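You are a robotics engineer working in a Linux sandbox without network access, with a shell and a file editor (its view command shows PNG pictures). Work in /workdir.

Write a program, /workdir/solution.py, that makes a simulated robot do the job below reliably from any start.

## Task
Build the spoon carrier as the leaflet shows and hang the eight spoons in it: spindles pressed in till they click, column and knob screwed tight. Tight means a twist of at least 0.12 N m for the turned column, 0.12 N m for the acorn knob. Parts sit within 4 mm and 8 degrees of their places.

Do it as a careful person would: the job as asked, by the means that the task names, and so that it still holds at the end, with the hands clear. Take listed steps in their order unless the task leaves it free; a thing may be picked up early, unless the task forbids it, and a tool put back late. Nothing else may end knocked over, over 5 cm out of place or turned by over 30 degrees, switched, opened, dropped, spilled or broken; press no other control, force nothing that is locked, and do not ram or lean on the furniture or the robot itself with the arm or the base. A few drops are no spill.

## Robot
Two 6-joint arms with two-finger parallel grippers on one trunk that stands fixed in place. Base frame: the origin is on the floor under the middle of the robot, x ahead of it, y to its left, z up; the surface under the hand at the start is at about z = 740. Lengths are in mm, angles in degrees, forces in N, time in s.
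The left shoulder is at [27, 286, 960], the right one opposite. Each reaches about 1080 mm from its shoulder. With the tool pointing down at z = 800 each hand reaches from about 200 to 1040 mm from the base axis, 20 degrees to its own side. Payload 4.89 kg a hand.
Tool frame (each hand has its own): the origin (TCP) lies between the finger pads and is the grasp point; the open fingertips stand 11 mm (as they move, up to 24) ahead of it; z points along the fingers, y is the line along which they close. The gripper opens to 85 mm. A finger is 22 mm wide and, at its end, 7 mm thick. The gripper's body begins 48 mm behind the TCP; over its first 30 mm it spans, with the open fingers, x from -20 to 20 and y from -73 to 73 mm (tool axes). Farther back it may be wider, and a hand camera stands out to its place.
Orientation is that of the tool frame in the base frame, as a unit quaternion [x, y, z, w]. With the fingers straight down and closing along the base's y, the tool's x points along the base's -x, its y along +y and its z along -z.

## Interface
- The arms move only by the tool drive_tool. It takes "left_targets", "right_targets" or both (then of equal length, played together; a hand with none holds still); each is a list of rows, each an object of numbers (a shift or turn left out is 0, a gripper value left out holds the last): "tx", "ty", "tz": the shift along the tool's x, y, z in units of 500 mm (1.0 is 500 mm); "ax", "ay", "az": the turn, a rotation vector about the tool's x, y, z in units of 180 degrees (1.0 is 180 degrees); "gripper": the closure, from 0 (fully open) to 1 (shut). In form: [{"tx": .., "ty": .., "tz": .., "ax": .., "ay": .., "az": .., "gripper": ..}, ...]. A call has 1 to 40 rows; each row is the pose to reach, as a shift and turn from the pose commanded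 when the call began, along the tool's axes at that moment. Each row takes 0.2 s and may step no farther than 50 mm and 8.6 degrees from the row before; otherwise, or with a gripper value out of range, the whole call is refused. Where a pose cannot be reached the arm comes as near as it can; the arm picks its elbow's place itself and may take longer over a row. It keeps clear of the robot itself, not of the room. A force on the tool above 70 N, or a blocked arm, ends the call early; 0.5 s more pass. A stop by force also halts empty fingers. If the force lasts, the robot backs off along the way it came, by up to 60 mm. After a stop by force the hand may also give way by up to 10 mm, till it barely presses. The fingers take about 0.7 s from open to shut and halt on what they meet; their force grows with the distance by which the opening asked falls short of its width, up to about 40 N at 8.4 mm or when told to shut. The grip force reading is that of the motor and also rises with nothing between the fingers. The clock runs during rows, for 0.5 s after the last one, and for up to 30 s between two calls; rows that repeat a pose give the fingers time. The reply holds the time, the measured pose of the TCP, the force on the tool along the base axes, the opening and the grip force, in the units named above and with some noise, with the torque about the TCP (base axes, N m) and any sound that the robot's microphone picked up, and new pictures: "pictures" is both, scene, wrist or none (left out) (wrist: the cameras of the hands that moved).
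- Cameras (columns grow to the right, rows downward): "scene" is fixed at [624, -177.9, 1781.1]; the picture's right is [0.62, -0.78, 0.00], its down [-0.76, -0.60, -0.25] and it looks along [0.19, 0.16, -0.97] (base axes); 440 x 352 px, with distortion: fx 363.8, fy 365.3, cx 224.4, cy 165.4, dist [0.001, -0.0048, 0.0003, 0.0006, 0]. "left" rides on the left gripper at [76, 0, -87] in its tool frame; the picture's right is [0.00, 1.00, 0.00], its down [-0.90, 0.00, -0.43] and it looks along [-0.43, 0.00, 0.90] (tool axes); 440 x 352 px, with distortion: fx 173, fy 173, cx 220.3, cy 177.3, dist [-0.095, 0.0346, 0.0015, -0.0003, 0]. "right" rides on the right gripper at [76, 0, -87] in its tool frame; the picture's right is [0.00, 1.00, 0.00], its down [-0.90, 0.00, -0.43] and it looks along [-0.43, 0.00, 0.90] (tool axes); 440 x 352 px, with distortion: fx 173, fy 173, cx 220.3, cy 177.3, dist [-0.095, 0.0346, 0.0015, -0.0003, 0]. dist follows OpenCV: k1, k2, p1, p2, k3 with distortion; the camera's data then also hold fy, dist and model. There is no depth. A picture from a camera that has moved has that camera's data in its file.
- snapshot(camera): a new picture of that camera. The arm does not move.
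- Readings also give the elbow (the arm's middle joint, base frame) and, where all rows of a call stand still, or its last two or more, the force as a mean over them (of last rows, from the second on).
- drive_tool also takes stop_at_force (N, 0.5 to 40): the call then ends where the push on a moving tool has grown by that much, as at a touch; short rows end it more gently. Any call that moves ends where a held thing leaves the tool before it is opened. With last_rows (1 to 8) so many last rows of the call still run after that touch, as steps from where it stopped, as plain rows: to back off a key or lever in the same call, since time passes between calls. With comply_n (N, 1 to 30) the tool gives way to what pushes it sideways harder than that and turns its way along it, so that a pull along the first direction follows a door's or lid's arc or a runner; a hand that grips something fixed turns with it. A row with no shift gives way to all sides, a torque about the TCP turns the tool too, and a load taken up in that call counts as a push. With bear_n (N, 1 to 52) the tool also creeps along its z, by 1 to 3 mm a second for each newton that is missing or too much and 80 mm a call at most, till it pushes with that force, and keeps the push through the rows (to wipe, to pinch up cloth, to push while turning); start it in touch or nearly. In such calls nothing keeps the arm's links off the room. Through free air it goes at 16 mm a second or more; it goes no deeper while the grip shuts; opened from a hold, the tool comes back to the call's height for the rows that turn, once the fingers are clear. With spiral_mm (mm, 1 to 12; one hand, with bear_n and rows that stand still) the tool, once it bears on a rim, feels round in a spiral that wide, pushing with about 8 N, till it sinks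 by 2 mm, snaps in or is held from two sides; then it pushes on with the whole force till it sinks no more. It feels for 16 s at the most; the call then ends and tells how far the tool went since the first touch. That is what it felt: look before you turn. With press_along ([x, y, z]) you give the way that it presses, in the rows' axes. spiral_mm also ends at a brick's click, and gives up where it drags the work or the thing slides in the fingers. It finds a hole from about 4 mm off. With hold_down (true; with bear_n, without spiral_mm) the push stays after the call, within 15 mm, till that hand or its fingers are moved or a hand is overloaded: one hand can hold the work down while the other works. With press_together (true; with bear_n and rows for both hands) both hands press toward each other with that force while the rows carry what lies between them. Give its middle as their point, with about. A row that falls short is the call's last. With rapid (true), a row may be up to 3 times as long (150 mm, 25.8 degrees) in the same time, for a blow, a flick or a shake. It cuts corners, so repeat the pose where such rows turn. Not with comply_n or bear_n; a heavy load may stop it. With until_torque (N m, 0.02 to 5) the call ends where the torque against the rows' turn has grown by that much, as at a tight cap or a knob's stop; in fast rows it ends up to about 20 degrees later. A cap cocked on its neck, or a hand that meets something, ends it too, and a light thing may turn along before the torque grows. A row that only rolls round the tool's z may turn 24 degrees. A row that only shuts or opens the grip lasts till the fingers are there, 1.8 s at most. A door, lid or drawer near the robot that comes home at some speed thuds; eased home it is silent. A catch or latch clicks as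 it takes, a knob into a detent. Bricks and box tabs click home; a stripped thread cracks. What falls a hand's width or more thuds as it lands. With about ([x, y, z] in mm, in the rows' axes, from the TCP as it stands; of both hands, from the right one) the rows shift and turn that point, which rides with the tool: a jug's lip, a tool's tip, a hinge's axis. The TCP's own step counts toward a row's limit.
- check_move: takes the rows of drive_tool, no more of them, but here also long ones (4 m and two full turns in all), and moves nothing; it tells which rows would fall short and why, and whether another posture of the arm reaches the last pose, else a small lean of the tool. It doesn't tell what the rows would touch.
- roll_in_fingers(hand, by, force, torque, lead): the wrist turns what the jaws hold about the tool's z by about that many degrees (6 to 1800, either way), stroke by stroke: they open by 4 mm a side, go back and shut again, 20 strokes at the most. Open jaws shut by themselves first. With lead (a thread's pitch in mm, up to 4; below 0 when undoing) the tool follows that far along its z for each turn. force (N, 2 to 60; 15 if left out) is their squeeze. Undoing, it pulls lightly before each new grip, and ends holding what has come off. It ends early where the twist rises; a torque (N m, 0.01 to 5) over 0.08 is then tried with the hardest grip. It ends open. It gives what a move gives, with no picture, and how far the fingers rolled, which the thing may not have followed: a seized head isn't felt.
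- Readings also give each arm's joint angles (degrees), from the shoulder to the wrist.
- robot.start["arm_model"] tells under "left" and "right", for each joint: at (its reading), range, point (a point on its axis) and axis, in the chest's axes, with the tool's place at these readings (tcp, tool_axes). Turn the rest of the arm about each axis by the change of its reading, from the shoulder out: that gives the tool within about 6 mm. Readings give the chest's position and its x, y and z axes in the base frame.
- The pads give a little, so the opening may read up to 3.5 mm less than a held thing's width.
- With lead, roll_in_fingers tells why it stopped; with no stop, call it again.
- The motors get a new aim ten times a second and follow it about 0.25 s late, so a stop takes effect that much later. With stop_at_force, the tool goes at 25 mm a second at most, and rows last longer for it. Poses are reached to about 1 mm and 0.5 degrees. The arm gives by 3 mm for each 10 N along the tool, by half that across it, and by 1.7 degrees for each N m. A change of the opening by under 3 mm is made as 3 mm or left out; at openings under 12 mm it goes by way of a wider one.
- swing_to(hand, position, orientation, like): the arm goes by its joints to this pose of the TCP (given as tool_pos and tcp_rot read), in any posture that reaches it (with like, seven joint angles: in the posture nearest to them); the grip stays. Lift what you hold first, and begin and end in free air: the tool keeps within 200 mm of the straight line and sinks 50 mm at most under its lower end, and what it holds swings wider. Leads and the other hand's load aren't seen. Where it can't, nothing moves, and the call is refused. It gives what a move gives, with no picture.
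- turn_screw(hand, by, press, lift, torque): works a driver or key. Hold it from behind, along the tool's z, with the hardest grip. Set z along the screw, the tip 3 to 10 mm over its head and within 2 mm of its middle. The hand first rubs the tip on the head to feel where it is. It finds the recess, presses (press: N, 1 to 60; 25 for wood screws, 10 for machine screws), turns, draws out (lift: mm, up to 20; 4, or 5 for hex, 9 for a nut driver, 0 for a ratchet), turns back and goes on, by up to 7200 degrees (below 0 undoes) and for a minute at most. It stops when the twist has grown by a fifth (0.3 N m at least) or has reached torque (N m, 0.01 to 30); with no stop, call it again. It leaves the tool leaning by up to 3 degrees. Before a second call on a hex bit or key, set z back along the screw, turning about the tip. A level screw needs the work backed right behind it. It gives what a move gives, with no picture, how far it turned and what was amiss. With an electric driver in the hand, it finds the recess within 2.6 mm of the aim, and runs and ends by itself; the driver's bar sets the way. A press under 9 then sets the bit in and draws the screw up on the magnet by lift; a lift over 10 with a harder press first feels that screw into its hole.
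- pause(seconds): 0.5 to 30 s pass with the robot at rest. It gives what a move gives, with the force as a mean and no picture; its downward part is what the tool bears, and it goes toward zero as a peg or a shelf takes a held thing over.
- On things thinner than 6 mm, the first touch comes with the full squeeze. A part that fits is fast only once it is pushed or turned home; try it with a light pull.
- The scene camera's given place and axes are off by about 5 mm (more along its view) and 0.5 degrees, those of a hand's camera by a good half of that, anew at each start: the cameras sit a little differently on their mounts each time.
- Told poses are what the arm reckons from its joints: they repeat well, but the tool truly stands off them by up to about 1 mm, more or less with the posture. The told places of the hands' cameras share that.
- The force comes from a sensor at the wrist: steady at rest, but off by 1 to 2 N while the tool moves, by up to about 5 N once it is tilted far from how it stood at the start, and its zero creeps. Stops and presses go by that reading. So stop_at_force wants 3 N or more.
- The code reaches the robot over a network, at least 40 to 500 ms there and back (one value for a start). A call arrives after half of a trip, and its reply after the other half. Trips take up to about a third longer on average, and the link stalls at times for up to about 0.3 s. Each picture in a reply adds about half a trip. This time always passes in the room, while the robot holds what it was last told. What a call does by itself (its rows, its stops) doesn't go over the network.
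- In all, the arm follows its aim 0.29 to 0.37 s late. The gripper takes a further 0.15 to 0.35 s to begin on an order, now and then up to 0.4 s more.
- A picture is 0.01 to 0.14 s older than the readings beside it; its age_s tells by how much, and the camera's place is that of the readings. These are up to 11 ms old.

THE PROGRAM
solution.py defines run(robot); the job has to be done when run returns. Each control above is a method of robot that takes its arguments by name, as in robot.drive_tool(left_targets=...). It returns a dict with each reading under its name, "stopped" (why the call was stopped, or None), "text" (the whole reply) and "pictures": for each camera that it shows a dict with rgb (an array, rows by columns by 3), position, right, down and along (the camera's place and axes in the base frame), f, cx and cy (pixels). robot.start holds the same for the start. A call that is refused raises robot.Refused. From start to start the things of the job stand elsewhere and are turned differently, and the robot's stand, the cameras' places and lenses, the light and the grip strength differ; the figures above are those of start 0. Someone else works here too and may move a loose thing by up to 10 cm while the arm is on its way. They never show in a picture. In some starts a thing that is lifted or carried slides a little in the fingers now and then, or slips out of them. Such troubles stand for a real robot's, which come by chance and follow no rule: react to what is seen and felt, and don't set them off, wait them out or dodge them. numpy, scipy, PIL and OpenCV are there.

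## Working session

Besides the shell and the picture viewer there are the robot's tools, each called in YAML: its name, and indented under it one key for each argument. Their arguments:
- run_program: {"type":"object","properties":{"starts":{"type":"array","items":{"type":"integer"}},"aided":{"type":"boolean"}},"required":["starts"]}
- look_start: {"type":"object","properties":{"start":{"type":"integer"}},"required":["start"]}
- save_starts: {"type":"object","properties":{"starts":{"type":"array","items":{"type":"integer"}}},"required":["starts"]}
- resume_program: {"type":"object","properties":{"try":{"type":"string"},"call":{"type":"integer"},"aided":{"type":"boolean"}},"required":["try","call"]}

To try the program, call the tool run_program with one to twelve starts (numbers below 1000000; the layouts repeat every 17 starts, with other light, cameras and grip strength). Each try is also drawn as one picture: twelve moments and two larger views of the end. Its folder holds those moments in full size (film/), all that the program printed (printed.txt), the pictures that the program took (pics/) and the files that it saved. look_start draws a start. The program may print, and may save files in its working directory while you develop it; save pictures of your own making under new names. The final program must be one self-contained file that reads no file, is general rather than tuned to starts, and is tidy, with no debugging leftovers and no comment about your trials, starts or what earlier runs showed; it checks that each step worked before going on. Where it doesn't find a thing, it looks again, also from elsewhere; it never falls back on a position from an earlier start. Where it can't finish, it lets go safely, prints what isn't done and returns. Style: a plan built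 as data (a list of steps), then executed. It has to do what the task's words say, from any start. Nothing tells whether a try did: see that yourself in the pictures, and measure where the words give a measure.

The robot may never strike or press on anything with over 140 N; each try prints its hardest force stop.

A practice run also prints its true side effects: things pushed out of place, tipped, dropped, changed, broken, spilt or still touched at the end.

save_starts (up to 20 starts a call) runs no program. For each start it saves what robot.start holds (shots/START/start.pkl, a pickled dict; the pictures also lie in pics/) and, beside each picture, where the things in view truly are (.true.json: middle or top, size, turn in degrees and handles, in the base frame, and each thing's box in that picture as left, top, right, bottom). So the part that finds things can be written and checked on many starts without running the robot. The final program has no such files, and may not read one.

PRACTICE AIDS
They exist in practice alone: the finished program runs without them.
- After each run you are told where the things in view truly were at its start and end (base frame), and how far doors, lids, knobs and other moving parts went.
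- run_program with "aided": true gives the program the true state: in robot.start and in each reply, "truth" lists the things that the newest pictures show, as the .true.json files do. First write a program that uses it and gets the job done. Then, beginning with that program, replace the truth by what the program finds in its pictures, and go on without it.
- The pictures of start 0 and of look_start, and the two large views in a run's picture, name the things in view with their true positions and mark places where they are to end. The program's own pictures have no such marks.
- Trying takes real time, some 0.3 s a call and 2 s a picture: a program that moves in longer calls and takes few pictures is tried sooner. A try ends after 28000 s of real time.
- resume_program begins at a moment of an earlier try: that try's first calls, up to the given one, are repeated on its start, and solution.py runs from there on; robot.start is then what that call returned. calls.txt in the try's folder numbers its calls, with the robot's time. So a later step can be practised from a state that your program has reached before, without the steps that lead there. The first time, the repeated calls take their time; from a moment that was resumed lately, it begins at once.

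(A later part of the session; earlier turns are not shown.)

```bash
cd /workdir; cat runs/034_start112/log.txt | head -100; wc -l src/*.py
```

```text
DROPPLAN {'spindle': {0, 3, 4, 5, 6}}
STEP 0 find the parts call 0 cpu 0
  1 3s r drive 10  [ 429.3 -519.5 1060.5] lean0 F [-0.1 -0.6  0.1] Tz-0.01 gap 85.3
  2 5s l drive 5  [762.4 260.1 992.8] lean8 F [-1.1  0.6  0.2] Tz0.01 gap 85.3
  3 look
  4 9s l drive 15  [ 837.5  262.5 1011.7] lean22 F [-2.2 -0.1 -1.6] Tz-0.13 gap 85.3
  5 look
  6 12s l drive 9  [ 798.1  119.6 1030.8] lean10 F [-0.4 -0.3 -0.2] Tz-0.01 gap 85.3
  7 look
  8 17s l drive 21  [822.6 150.4 980.3] lean12 F [ 0.1 -0.1  1.2] Tz0.01 gap 85.3
  9 21s l drive 13  [836.4 167.5 950.5] lean22 F [1.  0.2 1.4] Tz-0.03 gap 85.3
  10 look
TROUBLE too little of the table was seen to calibrate a camera < _run_code <module> run attempt survey overview calibrate
  11 25s l drive 13  [763.5 259.3 992.9] lean8 F [-0.3 -0.6 -0.1] Tz-0.02 gap 85.3
  12 look
  13 29s l drive 15  [ 836.7  262.3 1011.6] lean22 F [-1.5 -0.8 -1.7] Tz-0.11 gap 85.3
  14 look
  15 32s l drive 9  [ 797.   120.6 1030.9] lean10 F [ 0.2 -0.1  0.1] Tz0.00 gap 85.3
  16 look
  17 38s l drive 21  [822.8 150.8 979.5] lean12 F [0.3 0.1 0.7] Tz0.00 gap 85.3
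  18 41s l drive 13  [837.1 166.9 951. ] lean22 F [ 0.3 -0.5  1.6] Tz0.01 gap 85.3
  19 look
TROUBLE too little of the table was seen to calibrate a camera < _run_code <module> run attempt survey overview calibrate
  20 45s l drive 13  [763.  260.2 992.7] lean8 F [-0.1 -0.5 -0.8] Tz0.00 gap 85.3
  21 look
  22 49s l drive 15  [ 836.1  261.9 1011. ] lean22 F [-1.4 -0.6 -1.4] Tz-0.09 gap 85.3
  23 look
  24 52s l drive 9  [ 799.3  120.  1030.9] lean10 F [-0.1 -0.4 -0.1] Tz0.00 gap 85.3
  25 look
  26 58s l drive 21  [822.9 150.2 979.1] lean12 F [ 0.6 -0.2  1.5] Tz0.01 gap 85.3
  27 61s l drive 13  [836.8 167.3 951.4] lean22 F [0.3 0.4 1.7] Tz0.02 gap 85.3
  28 look
TROUBLE too little of the table was seen to calibrate a camera < _run_code <module> run attempt survey overview calibrate
  29 65s l drive 13  [763.7 260.1 992.9] lean8 F [ 0.2 -0.2 -0.1] Tz-0.02 gap 85.3
  30 look
  31 70s l drive 15  [ 836.2  262.8 1011.4] lean22 F [-1.4 -0.2 -0.9] Tz-0.11 gap 85.3
  32 look
  33 73s l drive 9  [ 797.5  120.1 1030.8] lean10 F [ 0.6 -0.7 -0.2] Tz0.02 gap 85.3
  34 look
  35 78s l drive 21  [822.8 150.3 980.1] lean12 F [ 0.4 -0.4  1.3] Tz0.02 gap 85.3
  36 82s l drive 13  [836.1 167.4 950.2] lean22 F [0.7 0.7 1.2] Tz0.01 gap 85.3
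  37 look
TROUBLE too little of the table was seen to calibrate a camera < _run_code <module> run attempt survey overview calibrate
  38 86s l drive 13  [763.8 260.2 993.6] lean8 F [-0.3 -0.2 -0.1] Tz0.00 gap 85.3
  39 look
  40 90s l drive 15  [ 837.3  262.5 1011.4] lean22 F [-1.2 -0.6 -1.4] Tz-0.09 gap 85.3
  41 look
  42 93s l drive 9  [ 797.5  119.8 1030.6] lean10 F [-0.4 -0.5 -0.1] Tz0.00 gap 85.3
  43 look
  44 98s l drive 21  [822.1 150.7 979.6] lean12 F [ 0.7 -0.4  0.9] Tz0.00 gap 85.3
  45 102s l drive 13  [837.4 167.5 950.9] lean22 F [0.8 0.2 2.4] Tz-0.01 gap 85.3
  46 look
TROUBLE too little of the table was seen to calibrate a camera < _run_code <module> run attempt survey overview calibrate
  47 106s l drive 15  [ 429.5  519.1 1060.6] lean0 F [ 0.2 -1.   0.4] Tz0.00 gap 85.3
NOT DONE
  105 src/a_base.py
   93 src/b_robot.py
  162 src/c_view.py
  278 src/d_parts.py
  174 src/e_fit.py
  306 src/f_plan.py
  121 src/g_arm.py
  448 src/h_job.py
 1687 total
```

```bash
cd /workdir; wc -c src/*.py; cat src/a_base.py src/b_robot.py
```

```text
 2821 src/a_base.py
 4434 src/b_robot.py
 8398 src/c_view.py
12143 src/d_parts.py
 9141 src/e_fit.py
16757 src/f_plan.py
 4973 src/g_arm.py
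20095 src/h_job.py
78762 total
"""Builds the spoon carrier from its leaflet and hangs the eight spoons in it.

Lengths are in mm, angles in degrees, forces in N. A pose is a 4 x 4 matrix, and
the geometry functions take stacks of poses as well. Each part has its origin at
the middle of its lower end and its z along its axis.
"""
import copy
import itertools
from dataclasses import dataclass, field, replace

import cv2
import numpy as np
from scipy.ndimage import map_coordinates
from scipy.optimize import least_squares, linear_sum_assignment
from scipy.spatial import cKDTree
from scipy.spatial.transform import Rotation

TABLE = 740.0
HANDS = {"left": 1.0, "right": -1.0}
X, Y, Z = np.eye(3)
RANDOM = np.random.default_rng(0)


class Trouble(Exception):
    """An attempt went wrong; the step may be tried again."""


# ---------------------------------------------------------------- poses

def norm(v):
    return np.linalg.norm(v, axis=-1)


def unit(v):
    return v / np.maximum(norm(v), 1e-9)[..., None]


def dot(a, b):
    return (a * b).sum(-1)


def pose(place=(0, 0, 0), axes=np.eye(3)):
    place, axes = np.asarray(place, float), np.asarray(axes, float)
    out = np.zeros(np.broadcast_shapes(place.shape[:-1], axes.shape[:-2]) + (4, 4))
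    out[..., :3, :3], out[..., :3, 3], out[..., 3, 3] = axes, place, 1
    return out


def spin(vector):
    """The pose turned by a rotation vector."""
    vector = np.asarray(vector, float)
    axes = Rotation.from_rotvec(np.radians(vector).reshape(-1, 3)).as_matrix()
    return pose(axes=axes.reshape(vector.shape[:-1] + (3, 3)))


def turn(axis, angle):
    return spin(np.multiply.outer(angle, axis))


def shift(axis, length):
    return pose(np.multiply.outer(length, axis))


def inverse(T):
    axes = np.swapaxes(T[..., :3, :3], -1, -2)
    return pose(-(axes @ T[..., :3, 3:])[..., 0], axes)


def at(T):
    return T[..., :3, 3]


def apply(T, points):
    return points @ np.swapaxes(T[..., :3, :3], -1, -2) + T[..., None, :3, 3]


def rotation_vector(T):
    vector = Rotation.from_matrix(T[..., :3, :3].reshape(-1, 3, 3)).as_rotvec(degrees=True)
    return vector.reshape(T.shape[:-2] + (3,))


def bearing(v):
    return np.degrees(np.arctan2(v[..., 1], v[..., 0]))


def slant(v):
    """The angle between a unit vector and the vertical."""
    return np.degrees(np.arccos(np.clip(v[..., 2], -1, 1)))


def wrap(angle, period=360):
    return (angle + period / 2) % period - period / 2


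def grid(*ranges):
    """All combinations of the given values, one array for each range."""
    return [a.ravel() for a in np.meshgrid(*ranges, indexing="ij")]


def ring(radius, height, count=24, start=0.0):
    a = np.radians(start + np.arange(count) * 360 / count)
    return np.stack([radius * np.cos(a), radius * np.sin(a), np.full(count, float(height))], -1)


DOWN = turn(Y, 180)


# ---------------------------------------------------------------- the robot's build

CAMERA = np.array([76.0, 0.0, -87.0])
LINK_RADIUS = 72.0
JOINT_LOW = np.array([-165, -90, 8, -60, 12, -172.0])
JOINT_HIGH = np.array([165, 108, 158, 268, 165, 172.0])


def fingertip(gap):
    """How far the fingertips stand ahead of the TCP."""
    return np.sqrt(57.5 ** 2 - (gap / 2 - 5.5) ** 2) - 33


def corners(xs, ys, zs):
    return np.stack(grid(xs, ys, zs), -1).astype(float)


def finger_pieces(gap):
    """Convex pieces that cover the gripper as its own camera sees it."""
    tip, half = fingertip(gap), gap / 2
    pad = corners([-11, 11], [half, half + 8], [tip, tip - 38])
    heel = corners([-14, 14], [half + 1, half + 22], [tip - 41, tip - 50])
    links = np.r_[heel, corners([-14, 14], [4, 70], [-62])]
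    finger = [pad, np.r_[pad[1::2], heel, corners([-8, 8], [half + 12], [tip - 15])], links]
    return finger + [piece * [1, -1, 1] for piece in finger] + [corners([-20, 20], [-45, 45], [-52, -62])]


def hand_spheres(gap):
    """Spheres (x, y, z, radius) that cover the gripper and its camera."""
    tip, half = fingertip(gap), gap / 2
    finger = [(x, half + 4, tip - back, 4) for x in (-7, 0, 7) for back in (4, 11, 18)]
    finger += [(x, half + 7, tip - back, 7) for x in (-4, 4) for back in (25, 34)]
    finger += [(0, y, z, 14) for y, z in np.linspace((half + 12, tip - 47), (44 + 0.35 * half, -56), 3)]
    finger += [(0, 26, -68, 22), (0, 42 + 0.25 * half, -68, 22)]
    side = finger + [(-42, 8, -93, 17), (-42, 8, -111, 17)]
    body = [(0, 0, -68, 22), (0, 0, -112, 40), (0, 0, -150, 44), (0, 0, -195, 48), (52, 0, -114, 16), (84, 0, -99, 29)]
    return np.r_[side, np.multiply(side, (1, -1, 1, 1)), body]


def shoulder(hand):
    return np.array([60, 420 * HANDS[hand], 960])


@dataclass
class Posture:
    """How an arm stands for a stack of tool poses."""
    possible: np.ndarray
    strain: np.ndarray
    roll: np.ndarray
    links: np.ndarray


def posture(hand, tools):
    side, way = HANDS[hand], tools[..., :3, 2]
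    wrist = at(tools) - 242 * way - shoulder(hand)
    swing = np.radians(bearing(wrist)) + side * np.arcsin(np.minimum(134 / norm(wrist[..., :2]), 1))
    out = np.stack([np.cos(swing), np.sin(swing), 0 * swing], -1)
    across = np.cross(Z, out)
    link = unit(np.cross(way, across))
    knuckle = wrist - 100 * link
    ahead, up = dot(knuckle, out), knuckle[..., 2]
    stretch = np.hypot(ahead, up)
    bend = np.arccos(np.clip((stretch ** 2 - 425 ** 2 - 392 ** 2) / (2 * 425 * 392), -1, 1))
    lift = np.arctan2(ahead, up) - np.arctan2(392 * np.sin(bend), 425 + 392 * np.cos(bend))
    pitch = lift + bend - np.arctan2(dot(link, out), link[..., 2])
    roll = -side * np.arctan2(dot(np.cross(tools[..., :3, 0], link), way), -dot(link, tools[..., :3, 0]))
    angles = np.degrees(np.stack([-side * swing, lift, bend, pitch + np.pi / 2,
                                  np.pi / 2 + side * np.arcsin(dot(way, across).clip(-1, 1)), roll], -1))
    angles[..., 3] = wrap(angles[..., 3] - 104) + 104
    spare = np.minimum(angles - JOINT_LOW, JOINT_HIGH - angles)
    elbow = 425 * (np.sin(lift)[..., None] * out + np.cos(lift)[..., None] * Z)
    forearm = ahead[..., None] * out + up[..., None] * Z
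    links = [wrist, knuckle, (wrist + knuckle) / 2, (knuckle + forearm) / 2]
    links += [forearm + t * (elbow - forearm) for t in (0, 0.15, 0.3, 0.45, 0.6)]
    strain = ((1 - spare / (25, 10, 22, 25, 30, 12)).clip(0) ** 2).sum(-1) * 2
    return Posture((spare > 0).all(-1), strain, angles[..., 5], np.stack(links, -2) + shoulder(hand))


def between(hand, start, end, stride=None, swing=None, shares=None):
    """Poses on the straight way from start to end, rolling the way that the wrist allows."""
    axis = np.cross(start[:3, 2], end[:3, 2])
    tilt = unit(axis) * np.degrees(np.arctan2(norm(axis), start[:3, 2] @ end[:3, 2]))
    twist = bearing((inverse(spin(tilt) @ start) @ end)[:3, 0])
    rolls = posture(hand, np.array([start, end])).roll
    twist += 360 * round((HANDS[hand] * (rolls[0] - rolls[1]) - twist) / 360)
    if shares is None:
        count = max(1, norm(at(end) - at(start)) / stride, np.hypot(norm(tilt), twist) / swing)
        shares = np.linspace(0, 1, int(np.ceil(count)) + 1)[1:]
    poses = turn(tilt, shares) @ start @ turn(Z, shares * twist)
    poses[:, :3, 3] = at(start) + np.outer(shares, at(end) - at(start))
    return poses
```

```bash
cd /workdir; cat src/c_view.py
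```

```text
# ---------------------------------------------------------------- pictures

AREA = (560.0, 1240.0, -720.0, 780.0)


def blur(image, sigma):
    return cv2.GaussianBlur(image, (0, 0), sigma) if sigma > 0.3 else image


def lookup(image, uv):
    """The image's values at pixel positions of any shape; zero outside."""
    flat = np.ascontiguousarray(uv, np.float32).reshape(-1, uv.shape[-2], 2)
    values = cv2.remap(image, flat, None, cv2.INTER_LINEAR)
    return values.reshape(uv.shape[:-1] + image.shape[2:])


def plane(area, height, cell):
    """The points of a level raster: rows along x, columns along y."""
    x, y = np.meshgrid(np.arange(*area[:2], cell), np.arange(*area[2:], cell), indexing="ij")
    return np.stack([x, y, np.full_like(x, height)], -1)


class View:
    """One picture of a hand camera, as maps of how much each pixel looks like a material."""

    def __init__(self, picture, tool, gap, trim=np.zeros(6), table_colour=None):
        self.picture, self.tool = picture, tool
        self.rgb = picture["rgb"].astype(np.float32)
        self.set_trim(trim)
        fingers = self.silhouette([apply(tool, piece) for piece in finger_pieces(gap)])
        self.open = 1 - cv2.dilate(fingers, np.ones((5, 5) if trim.any() else (13, 13)))
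        uv = self.project(plane((640, 1080, -650, 700), TABLE, 10))
        seen = lookup(self.rgb, uv)[lookup(self.open, uv) > 0.9]
        seen = seen / seen.mean(1, keepdims=True).clip(1)
        if table_colour is None:
            table_colour = np.median(seen, 0)
        for _ in range(8):
            alike = seen[norm(seen - table_colour) < 0.06]
            table_colour = np.median(alike, 0) if len(alike) > 30 else table_colour
        self.table_colour = table_colour
        even = self.rgb / table_colour.astype(np.float32)
        grey = even.mean(2)
        light = blur(grey * self.open, 5) / (blur(self.open, 5) + 1e-3) + 10
        red, yellow = (even[..., 0] - even[..., 1]) / light, (even[..., 1] - even[..., 2]) / light
        bright = grey / light - 1
        self.grey = grey
        self.maps = {
            "walnut": np.clip((red - 0.6 * yellow) / 0.17, -0.3, 1),
            "boxwood": np.clip((yellow - 1.3 * red + 4 * (red + 0.2).clip(None, 0) - 0.02) / 0.22, -0.3, 1),
            "pine": np.clip((yellow - 0.5 * red + 0.15 * bright) / 0.13, -0.3, 1),
            "cherry": np.clip((red + yellow) / 0.3, -0.3, 1),
            "paper": np.clip(-(red + yellow) / 0.3, 0, 1),
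            "brass": np.clip((blur(yellow - 0.5 * red, 0.8) - blur(yellow - 0.5 * red, 3.5)) / 0.12, -0.3, 1.5),
            "table": 1 - np.clip(np.hypot(blur(red, 1), blur(yellow, 1)) / 0.07 - 1.2, 0, 1),
        }

    def set_trim(self, trim):
        """Corrects the camera's told pose by a shift and a turn in its own axes."""
        told = pose(self.picture["position"],
                    np.transpose([self.picture[k] for k in ("right", "down", "along")]))
        self.camera = told @ pose(trim[:3]) @ spin(trim[3:])
        self.eye = at(self.camera)

    def project(self, points):
        p = self.picture
        q = (points - self.eye) @ self.camera[:3, :3]
        depth = np.maximum(q[..., 2], 0.4 * np.hypot(q[..., 0], q[..., 1]) + 1e-6)
        x, y = q[..., 0] / depth, q[..., 1] / depth
        r2 = x * x + y * y
        k1, k2, p1, p2, k3 = p["dist"]
        gain = np.maximum(1 + r2 * (k1 + r2 * (k2 + r2 * k3)), 0.7)
        return np.stack([p["cx"] + p["f"] * (x * gain + 2 * p1 * x * y + p2 * (r2 + 2 * x * x)),
                         p["cy"] + p["fy"] * (y * gain + 2 * p2 * x * y + p1 * (r2 + 2 * y * y))], -1)

    def silhouette(self, pieces, zoom=1):
        mask = np.zeros(np.multiply(self.rgb.shape[:2], zoom), np.float32)
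        for piece in pieces:
            corners = ((self.project(piece) + 0.5) * zoom - 0.5) * 16
            cv2.fillConvexPoly(mask, cv2.convexHull(corners.round().astype(np.int32)), 1, shift=4)
        return mask

    def without(self, things):
        """The same picture with the things blanked out."""
        view = copy.copy(self)
        hidden = self.silhouette([piece for thing in things for piece in moved(thing.kind.pieces, thing.pose)])
        view.open = self.open * (1 - cv2.dilate(hidden, np.ones((5, 5))))
        return view

    def outline(self, pieces):
        """Samples of a body's outline: the body's point, the pixels from it to the edge, the edge's normal."""
        zoom = 3
        mask = self.silhouette(pieces, zoom).astype(np.uint8)
        points, pixels, normals = np.concatenate(pieces), [np.zeros((0, 2))], [np.zeros((0, 2))]
        loops = [c[:, 0] for c in cv2.findContours(mask, cv2.RETR_EXTERNAL, cv2.CHAIN_APPROX_NONE)[0]]
        stride = max(3, sum(map(len, loops)) // 140)
        for loop in loops:
            along = unit(np.roll(loop, -4, 0) - np.roll(loop, 4, 0))[::stride]
            pixels.append((loop[::stride] + 0.5) / zoom - 0.5)
            normals.append(along[:, ::-1] * [-1, 1])
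        pixels, normals = np.concatenate(pixels), np.concatenate(normals)
        projected = self.project(points)
        nearest = cKDTree(projected).query(pixels)[1]
        return points[nearest], pixels - projected[nearest], normals


def calibrate(views):
    """Finds how a hand camera sits on its mount: the table's grain must coincide in all its views."""
    cell, tile, search = 2.0, 32, 8
    raster = plane(AREA, TABLE, cell)
    trim = np.zeros(6)
    for _ in range(2):
        grains = []
        for view in views:
            view.set_trim(trim)
            uv = view.project(raster)
            steep = unit(view.eye - raster)[..., 2] > 0.62
            bare = (lookup(view.maps["table"] * view.open, uv) > 0.7) & steep
            bare = cv2.erode(bare.astype(np.float32), np.ones((5, 5)))
            shade = np.log(lookup(view.grey, uv) + 10)
            grain = blur(shade, 0.9) - blur(shade * bare, 3.5) / (blur(bare, 3.5) + 1e-4)
            grains.append((np.tanh(grain / 0.04) * bare, bare))
        matches = []
        corners = grid(*[np.arange(search, n - tile - search, tile * 3 // 4) for n in raster.shape[:2]])
        for (a, b), (i, j) in itertools.product(itertools.combinations(range(len(views)), 2), zip(*corners)):
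            patch = np.s_[i:i + tile, j:j + tile]
            if (grains[a][1][patch] * grains[b][1][patch]).mean() < 0.6:
                continue
            around = grains[b][0][i - search:i + tile + search, j - search:j + tile + search]
            likeness = cv2.matchTemplate(around, grains[a][0][patch], cv2.TM_CCOEFF_NORMED)
            _, best, _, (col, row) = cv2.minMaxLoc(likeness)
            if best < 0.5 or not (0 < row < 2 * search and 0 < col < 2 * search):
                continue
            c = likeness[row - 1:row + 2, col - 1:col + 2]
            cross = (c[0, 2] + c[2, 0] - c[0, 0] - c[2, 2]) / 4
            curve = np.array([[2 * best - c[0, 1] - c[2, 1], cross], [cross, 2 * best - c[1, 0] - c[1, 2]]])
            if np.linalg.eigvalsh(curve)[0] < 0.005:
                continue
            offset = np.linalg.solve(curve, [(c[2, 1] - c[0, 1]) / 2, (c[1, 2] - c[1, 0]) / 2])
            middle = raster[i + tile // 2, j + tile // 2]
            other = middle + np.append(offset + [row - search, col - search], 0) * cell
            matches.append((a, b, middle, other, np.linalg.cholesky(curve / (1.1 - best)).T))
        if len(matches) < 25:
            raise Trouble("too little of the table was seen to calibrate a camera")
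        first, second, here, there, weight = map(np.array, zip(*matches))
        cameras = np.array([view.camera for view in views])
        told = cameras @ inverse(pose(trim[:3]) @ spin(trim[3:]))
        rays = [apply(inverse(cameras[k]), p[:, None])[:, 0] for k, p in ((first, here), (second, there))]

        def mismatch(guess):
            ends = []
            for k, ray in zip((first, second), rays):
                camera = (told @ pose(guess[:3]) @ spin(guess[3:]))[k]
                way = (camera[:, :3, :3] @ ray[..., None])[..., 0]
                ends.append(at(camera) + way * ((TABLE - at(camera)[:, 2]) / way[:, 2])[:, None])
            return np.r_[(weight @ (ends[0] - ends[1])[:, :2, None]).ravel(), guess * ([0.1] * 3 + [1] * 3)]

        trim = least_squares(mismatch, trim, loss="cauchy", f_scale=0.5).x
    for view in views:
        view.set_trim(trim)
    return trim
```

```bash
cd /workdir; cat src/h_job.py
```

```text
# ---------------------------------------------------------------- looking

WHOLE_TABLE = np.array([620, 1130, -600, 680])

# For the left hand's camera, mirrored for the right: its place, and the tool's heading and lean.
OVERVIEWS = [((700, 260, 1090), 0, 8), ((840, 300, 1120), -95, 22), ((850, 150, 1130), -150, 10),
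             ((830, 130, 1060), 80, 22)]


def overview(cell, scatter=0.0):
    """Pictures of the whole table from both hands; the first round also calibrates their cameras."""
    views = []
    for hand in sorted(HANDS, key=lambda hand: hand != cell.arm.name):
        arm, side, own = cell.use(hand), HANDS[hand], []
        for place, heading, lean in OVERVIEWS:
            place = np.multiply(place, (1, side, 1)) + RANDOM.uniform((-1, -1, 0), (0, 1, 0.3)) * scatter
            tool = pose(place) @ turn(Z, heading * side) @ turn(Y, lean) @ DOWN @ pose(-CAMERA)
            if np.isfinite(cell.world.price(hand, tool[None, None], 85, wanted=20)[0]):
                arm.travel(tool, 85)
                own.append(arm.look())
        if arm.table_colour is None:
            arm.trim = calibrate(own)
            arm.table_colour = np.median([view.table_colour for view in own], 0)
        views += [View(view.picture, view.tool, 85, arm.trim, arm.table_colour) for view in own]
    return views


def survey(cell):
    """Finds all the things on the table."""
    views, things = overview(cell, 0.0 if cell.arm.table_colour is None else 60.0), []
    for kind in (LEAFLET, RACK, BLOCK, SLOTTED, SMALL, FOOT, COLUMN, KNOB):
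        T, score = search(kind, views, things, (880, 1220, -400, 400) if kind is LEAFLET else WHOLE_TABLE, kind.rests)
        if score < kind.sure:
            raise Trouble(f"the {kind.name} wasn't found")
        if kind is BLOCK:
            spindles = [Layer("boxwood", moved(SPINDLE.pieces, *SUPPLY[SPINDLE][1]))]
            T = max(T, T @ turn(Z, 180), key=lambda T: fit(spindles, T, views, (1, 1, 0, 0, 0, 0), T)[1])
        things.append(Thing(kind, T))
    cell.world.front, cell.world.things = front_edge(views, things), things
    for kind, (holder, places, *_) in SUPPLY.items():
        things += [Thing(kind, local, cell.world.one(holder)) for local in places]


def on_top(kind, views, others, area):
    """Fits of a part that lies on top of one of the holders or wheels."""
    for base in others:
        outline = apply(base.pose, base.kind.points)[:, :2]
        low, high = np.maximum(outline.min(0), area[::2]), np.minimum(outline.max(0), area[1::2])
        if base.kind in (BLOCK, RACK, SLOTTED, SMALL) and (high > low + 6).all():
            height = at(base.pose)[2] + base.kind.solids[0][4] - TABLE
            T, score = search(kind, views, [other for other in others if other is not base], np.c_[low, high].ravel(),
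                              shift(Z, height) @ kind.rests, [base])
            if distance([base], at(T @ kind.middle) - 10 * Z, 5) < 5:
                yield T, score


def locate(world, thing, views, area):
    """The best account that the pictures give of a thing: its score, its pose, and its seat if it fell into one."""
    kind = thing.kind
    known = [other for other in world.without(thing) if not other.lost]
    family = [other for other in known if other.root is thing.root]
    others = [other for other in known if other not in family]
    alike = [other for other in others if other.kind.material in (kind.material, "paper")]
    views = [view.without(alike) for view in views]
    rests = kind.rests if thing.holder is None else [shift(Z, at(thing.local)[2])]
    fits = [search(kind, views, others, area, rests, family)]
    loose = kind in ASSEMBLY and thing.holder is None
    if loose and kind in SUPPLY:
        fits += on_top(kind, views, others, area)
    accounts = [(score, T, None) for T, score in fits]
    if loose:
        guesses = [T for T, _ in fits] + [thing.pose] + (rods(kind, views, area) if kind.slender else [])
        fits = [fit_freely(kind, guess, views, others) for guess in guesses]
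        if kind is SPOON:
            fits.append(fit_freely(kind, max(fits, key=lambda f: f[1])[0] @ turn(Z, 180), views, others))
        accounts += [(0.85 * score - 0.02, T, None) for T, score in fits]
        for seat in world.seats(ASSEMBLY, kind) + (world.seats(SUPPLY, kind) if kind in SUPPLY else []):
            if thing.lost and norm((at(seat.pose) - thing.middle)[:2]) < 60:
                for guess in seat.pose @ turn(Z, [-15, 0, 15] if kind.period == 45 else [0]):
                    T, score = fit(kind.layers, guess, views, (1.5, 1.5, 2, 1.5, 1.5, kind.slack[5]), guess, others)
                    accounts.append((score, T, seat))
    if kind.slender:
        accounts = [(score * min(filled(kind, T, views, others) / 0.75, 1) ** 2, T, seat)
                    for score, T, seat in accounts]
    return max(((score * (world.inland(at(T @ kind.middle)) > 4), T, seat) for score, T, seat in accounts),
               key=lambda account: account[0])


def find(cell, thing, arm=None):
    """Measures a thing from close by; if it isn't there, looks around it and then over the whole table."""
    world, arm, views = cell.world, arm or cell.use_nearest(thing), []
    wanted = 3 if thing.kind in SUPPLY or thing.lost else 2
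    for _ in range(14):
        arm.travel(viewpoint(world, arm.name, arm.pose, thing, views, arm.held), 85 if arm.held is None else None)
        views.append(arm.look())
        if len(views) < wanted:
            continue
        before = thing.middle
        score, T, seat = locate(world, thing, views[-4:], np.repeat(before[:2], 2) + (-140, 140, -140, 140))
        if score >= thing.kind.sure and seat is not None:
            return thing.put(seat.pose if thing.kind in SUPPLY else T, seat.holder)
        if score >= thing.kind.sure:
            world.update(thing, T)
            if norm(thing.middle - before) < 30:
                thing.lost = False
                return
            views = []
        elif len(views) > 4 and arm.held is None:
            score, T, _ = locate(world, thing, overview(cell, 60.0), WHOLE_TABLE)
            if score >= 0.6 * thing.kind.sure:
                world.update(thing, T)
            arm, views = cell.use_nearest(thing), []
    thing.lost = True
    raise Trouble(f"the {thing.kind.name} wasn't found")


def confirm(world, thing, view):
    """Tells whether one picture shows a thing about where it was, and corrects its pose."""
    slack = np.multiply(thing.kind.slack, (1, 1, 0, 0, 0, 1)).clip(0, 7 if thing.kind in DISCS else 1.5)
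    T, score = fit(thing.kind.layers, thing.pose, [view], slack, pose(thing.middle), world.without(thing))
    if score < 0.8 * thing.kind.sure or norm(at(T @ thing.kind.middle) - thing.middle) > 12:
        thing.lost = True
    elif thing.kind in DISCS:
        world.update(thing, T)
    return not thing.lost


# ---------------------------------------------------------------- handling

def close_on(arm, part, tool, hold):
    """Brings the open fingers around a part and shuts them; for a thin one that lies, they first feel the ground."""
    arm.line(tool @ shift(Z, -BACK_OFF + 6))
    if arm.feel(tool @ shift(Z, np.r_[np.linspace(6 - BACK_OFF, 0, 10), 0]), 7) and norm(at(arm.pose) - at(tool)) > 3:
        problem = "the fingers met something on their way to"
    else:
        if part.kind in SUPPLY and abs(part.pose[2, 2]) < 0.1 and arm.lower(3):
            arm.drive([arm.pose @ shift(Z, fingertip(hold.opening) - fingertip(hold.width) - 0.3)] * 2)
        arm.grip(0)
        if abs(arm.gap - hold.width) < 4:
            return
        problem = "the fingers didn't close properly on"
        arm.grip(hold.opening)
    arm.back_off()
    part.root.lost = True
    part.put(part.pose, lost=True)
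    raise Trouble(f"{problem} the {part.kind.name}")


def pick(arm, move):
    part, hold, origin = move.part, move.grasp, seat_of(move.part)
    arm.travel(part.pose @ move.take @ hold.pose @ shift(Z, -BACK_OFF), hold.opening)
    if not confirm(arm.world, part.root, arm.look()):
        raise Trouble(f"the {part.root.kind.name} isn't where it was")
    close_on(arm, part, part.pose @ move.take @ hold.pose, hold)
    local = inverse(arm.pose) @ part.pose @ move.take
    part.local, part.holder = shift(Y, -at(local @ hold.pose)[1]) @ local, arm
    arm.line(shift(Z, origin.rise) @ arm.pose, 14)


def settle(arm, tool, seat):
    """Lowers the held part by feel till the tool is at a pose; where the part lands on a rim, feels for the hole."""
    def above():
        return at(arm.pose)[2] - at(tool)[2]

    arm.line(shift(Z, seat.depth + 11) @ tool, 18)
    for _ in range(4):
        touched, rim = arm.lower(above() + 7), above()
        if not touched or rim < seat.play or arm.held.kind is SPOON:
            return (touched or seat.sink > 0) and rim < seat.play
        arm.bear(8, 2, spiral_mm=4)
        if above() > rim - 3:
            break
    return False


def press(arm, deep):
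    """Presses the held spindle till it clicks; it gets the hard pushes only where it stands deep enough."""
    for force in (20, 32, 44) if deep else (20,):
        if not arm.clicked:
            arm.bear(force, 7)
    return arm.clicked


def place(cell, seat, give, hold):
    """Sets the held part into a seat and lets go; where it doesn't go in, it tries on either side of that spot."""
    arm, world = cell.arm, cell.world
    part = arm.held
    watch = seat.holder is not None and part.kind in SUPPLY and slant(-(seat.pose @ hold.pose)[:3, 2]) < 45
    offsets = [(0, 0, 0), (0, 0, 0), (3, 0, 0), (-3, 0, 0), (0, 3, 0), (0, -3, 0)][:6 if part.kind is SPOON else 4]
    for offset in offsets:
        def tool():
            return seat.pose @ give @ pose(offset) @ inverse(part.local)

        arm.travel(shift(Z, seat.rise) @ tool())
        if watch and not confirm(world, seat.holder, arm.look()):
            find(cell, seat.holder, arm)
            continue
        arm.line(shift(Z, seat.rise) @ tool())
        arm.sounds = ""
        seated = settle(arm, tool(), seat)
        if seat.in_carrier and part.kind is SPINDLE:
            seated = press(arm, seated)
        if seated or not seat.in_carrier and offset == offsets[-1]:
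            if seated and seat.holder is not None:
                part.put(shift(Z, -seat.sink) @ seat.pose, seat.holder)
            else:
                part.put(part.pose, lost=not seated)
            arm.grip(hold.opening)
            arm.back_off()
            return
        arm.line(shift(Z, seat.rise) @ tool(), 14)
    raise Trouble(f"the {part.kind.name} didn't go into its place")


def drag(cell, part):
    """Pulls a part that the fingers can't get around into the open, under their shut tips."""
    hand, tool, pull = plan_drag(cell.world, part)
    arm = cell.use(hand)
    arm.travel(shift(Z, 6) @ tool @ shift(Z, -BACK_OFF), 0)
    arm.line(shift(Z, 6) @ tool, 14)
    part.lost = True
    if arm.lower(12):
        start = arm.pose
        arm.feel(pose(np.linspace(0, 1, 20)[:, None] * pull - 2 * Z) @ start, 20)
        part.local = pose((at(arm.pose) - at(start)) * (1, 1, 0)) @ part.local
    arm.line(shift(Z, 8) @ arm.pose)
    arm.back_off()


def carry(cell, parts, seats):
    """Brings one of the parts to one of the seats; first measures what the working hand hasn't seen yet."""
    world, fresh = cell.world, set()
    for _ in range(16):
        move = plan_move(world, parts, seats, cell.arm.name)
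        if move is None:
            if parts[0].holder is not None:
                raise Trouble(f"no way was found to take a {parts[0].kind.name} to its place")
            drag(cell, parts[0])
            find(cell, parts[0])
            fresh = {cell.arm}
            continue
        arm, part, seat = cell.use(move.hand), move.part, move.seat
        if part.holder is None and arm not in fresh:
            find(cell, part, arm)
            if seat.holder is not None:
                find(cell, world.carrier() if seat.in_carrier else seat.holder, cell.use(move.hand))
            fresh.add(arm)
        elif part.holder is not None and arm not in part.holder.seen_by:
            find(cell, part.holder, arm)
            part.holder.seen_by.add(arm)
        else:
            pick(arm, move)
            place(cell, seat, move.give, move.grasp)
            if seat in seats:
                return
            parts, fresh = [part], set()
    raise Trouble(f"the {parts[0].kind.name} didn't get to its place")


def mount(cell, kind, count=1):
    """Sees to it that so many parts of a kind sit in the carrier; a stray one goes first if a hand can take it."""
    world = cell.world
    while len(world.mounted(kind)) < count:
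        seats = world.seats(ASSEMBLY, kind)
        stock = [part for part in world.all(kind) if part.holder is not None and part not in world.mounted(kind)]
        choices = [[part] for part in world.all(kind) if part.holder is None] + [stock] * bool(stock)
        ready = (parts for parts in choices if len(choices) == 1 or plan_move(world, parts, seats, cell.arm.name))
        carry(cell, next(ready, choices[0]), seats)


def from_above(cell, part, hold):
    """Chooses a hand, and its pose in a mounted part's frame, for turning that part from above."""
    tools = (part.pose @ part.kind.turns @ hold.pose)[:, None] @ shift(Z, np.linspace(0, -BACK_OFF, 4))
    costs = np.array([cell.world.price(hand, tools, hold.opening, [part]) + 2 * (hand != cell.arm.name)
                      + np.abs(posture(hand, tools[:, 0]).roll) / 50 for hand in HANDS])
    if not np.isfinite(costs.min()):
        raise Trouble(f"no hand reaches the {part.kind.name} from above")
    h, k = np.unravel_index(costs.argmin(), costs.shape)
    return cell.use(list(HANDS)[h]), part.kind.turns[k] @ hold.pose


# ---------------------------------------------------------------- the steps of the job

LEAD = 1.25  # The pitch of both threads.
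SNUG, TIGHT = 0.14, 0.2  # In N m; the task asks for 0.12.


def set_foot(cell):
    """Clears a site that both hands reach and sets the foot there."""
    world, foot = cell.world, cell.world.one(FOOT)
    world.site = choose_site(world)
    for part, near in in_the_way(world, world.site).items():
        if near:
            carry(cell, [part], resting_places(world, part))
    if norm(at(foot.pose) - world.site) > 6:
        carry(cell, [foot], [Seat(None, pose(world.site))])
    # The slots are to lie on either side of the one heading that the wrist can't roll to.
    hand = min(HANDS, key=lambda hand: norm(world.one(RACK).middle - shoulder(hand)))
    roll = posture(hand, pose(world.site + 160 * Z) @ DOWN).roll
    foot.put(pose((*at(foot.pose)[:2], TABLE)) @ turn(Z, 22.5 - HANDS[hand] * roll))


def stand_knob(cell):
    """Stands the knob up near the site while the carrier isn't in the way, so that it can be taken from above."""
    knob = cell.world.one(KNOB)
    if upright(knob.pose):
        find(cell, knob)
    if not upright(knob.pose):
        carry(cell, [knob], free_spots(cell.world, knob, pose(), 12))


def twist(arm):
    """Bears down, so that the foot can't spin, and turns slowly; tells whether the torque rose to TIGHT."""
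    arm.grip(0)
    stopped = arm.drive(shift(Z, -3) @ arm.pose @ turn(Z, np.arange(-2, 19).clip(0) * 0.6), until_torque=TIGHT)
    if not stopped:
        arm.drive([shift(Z, 2.5) @ arm.pose] * 2)
    return "torque grew" in (stopped or "")


def screw_on(cell, kind, hold, turns):
    """Stands the column or the knob on its thread and screws it tight."""
    mount(cell, kind)
    world, part = cell.world, cell.world.one(kind)
    arm, grip = from_above(cell, part, hold)
    arm.travel(part.pose @ grip @ shift(Z, -BACK_OFF), hold.opening)
    if not confirm(world, world.carrier(), arm.look()):
        raise Trouble("the carrier isn't where it was")
    close_on(arm, part, part.pose @ grip, hold)
    seated, stops, tight = ASSEMBLY[kind][1][0] @ shift(Z, -turns * LEAD), 0, False
    for _ in range(int(turns / 2) + 5):
        to_go = (at(part.local) - at(seated))[2] / LEAD * 360
        stopped = arm.call("roll_in_fingers", hand=arm.name, by=float(np.clip(to_go + 90, 180, 720)), lead=LEAD,
                           torque=SNUG, force=25)
        part.local = shift(Z, -arm.reply["fingers rolled"] / 360 * LEAD) @ part.local
        stops = stops + 1 if "rose to the torque" in (stopped or "") else 0
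        tight = (stopped or to_go < 0) and twist(arm) or stops == 2
        if tight:
            break
    arm.grip(hold.opening)
    arm.back_off()
    if not tight:
        raise Trouble(f"the {kind.name} didn't get tight")
    part.local = seated


def press_home(cell, part):
    """Presses a spindle that has fallen into a hole of the wheel."""
    hold = SPINDLE.grasps[0]
    arm, grip = from_above(cell, part, hold)
    arm.travel(part.pose @ grip @ shift(Z, -BACK_OFF), hold.opening)
    close_on(arm, part, part.pose @ grip, hold)
    arm.sounds = ""
    press(arm, True)
    arm.grip(hold.opening)
    arm.back_off()


def clear_hands(cell):
    cell.use(None)


def set_down(cell):
    """Puts the held part in a place where it can wait."""
    world, arm, part = cell.world, cell.arm, cell.arm.held
    hold = Grasp(inverse(part.local), arm.gap, min(arm.gap + 13, 85))
    seats = resting_places(world, part)
    costs, turns = handling(world, part.kind, seats, [part], [hold], [arm.name])
    if not np.isfinite(costs.min()):
        raise Trouble(f"there is nowhere to set down the {part.kind.name}")
    place(cell, seats[costs.argmin()], part.kind.turns[turns.flat[costs.argmin()]], hold)


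def recover(cell):
    """After a mishap: sets down what is held and looks for what isn't where it was."""
    if cell.arm.held is not None:
        set_down(cell)
    for thing in cell.world.things:
        if thing.lost and (thing.kind is FOOT or thing.kind in SUPPLY):
            find(cell, cell.world.carrier())
        if thing.lost:
            find(cell, thing)
            if thing in cell.world.mounted(SPINDLE):
                press_home(cell, thing)


def lower_and_open(cell):
    arm = cell.arm
    arm.lower(at(arm.pose)[2] - TABLE - 10)
    arm.held.put(arm.held.pose)
    arm.grip(min(arm.gap + 16, 85))
    arm.back_off()


def let_go(cell):
    """Sets down what is still held, or else lowers it till it touches, and takes both hands away."""
    for action in (set_down, lower_and_open, clear_hands):
        try:
            if cell.arm.held is not None or action is clear_hands:
                action(cell)
        except Trouble as trouble:
            print(f"While letting go: {trouble}.")


@dataclass
class Step:
    name: str
    action: object
    arguments: tuple = ()


PLAN = [
    Step("find the parts", survey),
    Step("set the foot where both hands reach it", set_foot),
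    Step("stand the knob ready", stand_knob),
    Step("screw the column tight onto the foot", screw_on, (COLUMN, grasp(0, 135, 14, 14, room=20), 4.0)),
    Step("slide the slotted wheel onto the column", mount, (SLOTTED,)),
    *[Step(f"press in spindle {n}", mount, (SPINDLE, n)) for n in range(1, 9)],
    Step("set the small wheel onto the spindles", mount, (SMALL,)),
    Step("screw the knob tight", screw_on, (KNOB, grasp(0, 17, 27, 15), 6.4)),
    *[Step(f"hang spoon {n}", mount, (SPOON, n)) for n in range(1, 9)],
    Step("take the hands away", clear_hands),
]
ATTEMPTS = 10


def attempt(cell, step):
    """Carries out a step, again after a mishap; tells whether it was done."""
    for _ in range(ATTEMPTS):
        try:
            recover(cell)
            step.action(cell, *step.arguments)
            return True
        except Trouble as trouble:
            print(f"While trying to {step.name}: {trouble}.")
    return False


def run(robot):
    cell = Cell(robot)
    for index, step in enumerate(PLAN):
        if not attempt(cell, step):
            let_go(cell)
            print("Not done: " + "; ".join(step.name for step in PLAN[index:-1]) + ".")
            return
    print("The carrier is built and the eight spoons hang in it.")
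```

```bash
cd /workdir; cat src/g_arm.py; cat vw.py; cat x1.py
```

```text
# ---------------------------------------------------------------- moving

YIELD = 0.35  # How far the arm gives for each newton.


class Arm:
    """One arm with its gripper and camera."""

    def __init__(self, robot, name, world):
        self.robot, self.name, self.world = robot, name, world
        self.reply, self.sounds = robot.start, ""
        self.trim, self.table_colour = np.zeros(6), None
        self.home = pose((430, 520 * HANDS[name], 1060)) @ DOWN

    def reading(self, name):
        return np.array(self.reply[f"{self.name}_{name}"], float)

    @property
    def pose(self):
        return pose(self.reading("tool_pos"), Rotation.from_quat(self.reading("tcp_rot")).as_matrix())

    @property
    def gap(self):
        return float(self.reading("finger_gap"))

    @property
    def held(self):
        return next((thing for thing in self.world.things if thing.holder is self), None)

    @property
    def clicked(self):
        return "snap" in self.sounds or "click" in self.sounds

    def call(self, control, **arguments):
        """Runs a control and returns why it was stopped, if it was."""
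        part = self.held
        try:
            self.reply = getattr(self.robot, control)(**arguments)
        except self.robot.Refused as refusal:
            raise Trouble(f"{control} was refused: {refusal}") from None
        self.sounds += str(self.reply.get("heard") or "")
        if part is not None and (self.gap < 3 or "left the tool" in (self.reply["stopped"] or "")):
            part.put(shift(Z, TABLE - apply(part.pose, part.kind.points)[:, 2].min()) @ part.pose, lost=True)
            raise Trouble(f"the {part.kind.name} slipped out of the fingers")
        return self.reply["stopped"]

    def drive(self, poses, gap=None, **options):
        for first in range(0, len(poses), 21):
            steps = inverse(self.pose) @ np.array(poses[first:first + 21])
            rows = [dict(zip(("tx", "ty", "tz", "ax", "ay", "az"), map(float, row)))
                    for row in np.c_[at(steps) / 500, rotation_vector(steps) / 180]]
            if gap is not None:
                rows = [dict(row, gripper=1 - gap / 85) for row in rows]
            stopped = self.call("drive_tool", **{f"{self.name}_targets": rows}, **options)
            if stopped:
                return stopped

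    def arrive(self, poses, gap=None):
        stopped = self.drive(poses, gap)
        if not stopped and norm(at(self.pose) - at(poses[-1])) > 3:
            stopped = self.drive(between(self.name, self.pose, poses[-1], 20, 6))
        if norm(at(self.pose) - at(poses[-1])) > 6:
            raise Trouble(f"the {self.name} arm didn't arrive: {stopped}")

    def line(self, goal, stride=25):
        self.arrive([*between(self.name, self.pose, goal, stride, 6), goal])

    def travel(self, goal, gap=None):
        """Goes through free air; the fingers narrow on the way, but widen only at its end."""
        widen = gap is not None and gap > self.gap + 2
        on_the_way = None if widen else gap
        rows = self.world.route(self.name, self.pose, goal, self.gap if on_the_way is None else gap, self.held)
        self.arrive(rows, on_the_way)
        if widen:
            self.grip(gap)

    def feel(self, poses, force):
        """Follows poses until something is touched; tells whether that happened."""
        return bool(self.drive(poses, stop_at_force=force))

    def lower(self, way, force=4):
        """Goes straight down till something is touched, by that way at the most."""
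        return self.feel(shift(Z, -np.r_[np.arange(0, way, 3), way, way]) @ self.pose, force)

    def bear(self, force, rows, **options):
        """Pushes down with a force and eases off again."""
        if not self.drive([self.pose] * rows, bear_n=force, press_along=(-self.pose[2, :3]).tolist(), **options):
            self.drive([shift(Z, YIELD * force) @ self.pose] * 2)

    def grip(self, gap):
        self.drive([self.pose], gap)

    def back_off(self):
        self.line(self.pose @ shift(Z, -BACK_OFF), 16)

    def look(self):
        picture = self.robot.snapshot(camera=self.name)["pictures"][self.name]
        return View(picture, self.pose, self.gap, self.trim, self.table_colour)


class Cell:
    """Both arms and what they know; one arm works while the other waits at its home."""

    def __init__(self, robot):
        self.world = World()
        self.arms = {name: Arm(robot, name, self.world) for name in HANDS}
        self.arm = self.arms["left"]

    def use(self, hand):
        for arm in self.arms.values():
            if arm.name != hand and norm(at(arm.pose) - at(arm.home)) > 20:
                arm.travel(arm.home)
        self.arm = self.arms.get(hand, self.arm)
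        return self.arm

    def use_nearest(self, thing):
        if self.arm.held is not None:
            return self.arm
        return self.use(min(HANDS, key=lambda h: norm(thing.middle - shoulder(h)) - 60 * (h == self.arm.name)))
import sol,pickle,glob,sys,os
from sol import *
np.set_printoptions(precision=1,suppress=True,linewidth=170)
KINDS={k.name:k for k in (LEAFLET,RACK,BLOCK,SLOTTED,SMALL,FOOT,COLUMN,KNOB,SPINDLE,SPOON)}
TRUE_NAME = {"foot": "round foot", "column": "turned column", "knob": "acorn knob", "slotted wheel": "slotted wheel","small wheel": "small wheel", "spindle": "turned spindle", "spoon": "boxwood spoon"}
class A:
    def __init__(s,name,T,gap,world): s.name,s.pose,s.gap,s.world=name,T,gap,world
    @property
    def held(s): return next((t for t in s.world.things if t.holder is s),None)
def rd(run): return glob.glob(f'/workdir/runs/*{run}')[-1] if not os.path.isdir(run) else run
def calls(run): return [int(f[-8:-4]) for f in sorted(glob.glob(rd(run)+'/v*.pkl'))]
def load(run,n):
    d=pickle.load(open(f'{rd(run)}/v{n:04d}.pkl','rb'));pic=dict(d['pic'],rgb=cv2.imdecode(d['png'],1))
    v=View(pic,d['tool'],d['gap'],d['trim'],d['colour']);w=World();w.front,w.site=d['world']['front'],d['world']['site']
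    arm=A(d['hand'],d['tool'],d['gap'],w)
    w.things=[Thing(KINDS[t[0]],t[1],None,t[3]) for t in d['world']['things']]
    for th,t in zip(w.things,d['world']['things']): th.holder=None if t[2] is None else arm if isinstance(t[2],str) else w.things[t[2]]
    tr=d['truth'];v.truth=(tr['things'] if isinstance(tr,dict) else tr) or []
    return v,w,arm
def draw(v,items,centre,half=60,k=4,text=''):
    im=cv2.resize(v.picture['rgb'][...,::-1],None,fx=k,fy=k,interpolation=cv2.INTER_CUBIC)
    for (layers,T),col in zip(items,[(255,255,0),(255,0,255),(0,255,0),(0,0,255)]*9):
        for L in layers:
            if L.pieces: P,o,n=v.outline([apply(T,p) for p in L.pieces]);uv=v.project(P)+o
            else: uv=v.project(apply(T,L.spots))
            for u in ((uv+.5)*k-.5).round().astype(int): cv2.circle(im,tuple(map(int,u)),1,col,-1)
    c=(v.project(np.array(centre,float))*k).astype(int).clip(0,(440*k,352*k))
    im=np.pad(im,((half*k,)*2,(half*k,)*2,(0,0)))[c[1]:c[1]+2*half*k,c[0]:c[0]+2*half*k].copy()
    cv2.putText(im,str(text),(3,14),0,.5,(255,255,255));return im
def sheet(ims,cols):
    ims=list(ims)
    while len(ims)%cols: ims.append(ims[0]*0)
    cv2.imwrite('/workdir/tmp/m.png',np.vstack([np.hstack(ims[i:i+cols]) for i in range(0,len(ims),cols)]))
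from vw import *
import time
# the real survey / locate / confirm, on saved pictures
for run in sys.argv[1:]:
    ns = calls(run)[:8]; raw = [load(run, n)[0] for n in ns]
    hands = [pickle.load(open(f'{rd(run)}/v{n:04d}.pkl', 'rb'))['hand'] for n in ns]
    vs = []
    for h in HANDS:
        own = [v for v, hh in zip(raw, hands) if hh == h]; trim = calibrate(own); col = np.median([v.table_colour for v in own], 0)
        vs += [View(v.picture, v.tool, 85, trim, col) for v in own]
    sol.overview = lambda c, s=0: vs
    class C: world = World(); arm = type('a', (), dict(table_colour=None))
    survey(C); w = C.world; out = []
    truth = [t for v in raw for t in v.truth]
    for th in w.things:
        c = [t for t in truth if t['name'] == TRUE_NAME.get(th.kind.name)]
        if c and (th.holder is None or th is w.all(th.kind)[0]): out.append(f"{th.kind.name[:5]} {min(norm(th.middle - t['centre']) for t in c):.0f}")
    print(run, *out)
    if run == sys.argv[1]:
        for k in (KNOB, BLOCK, SPOON, SPINDLE, SLOTTED):
            th = w.one(k); r = locate(w, th, vs[:3], np.repeat(th.middle[:2], 2) + (-140, 140, -140, 140)); print(k.name, r[0], confirm(w, th.root, vs[0]))
```

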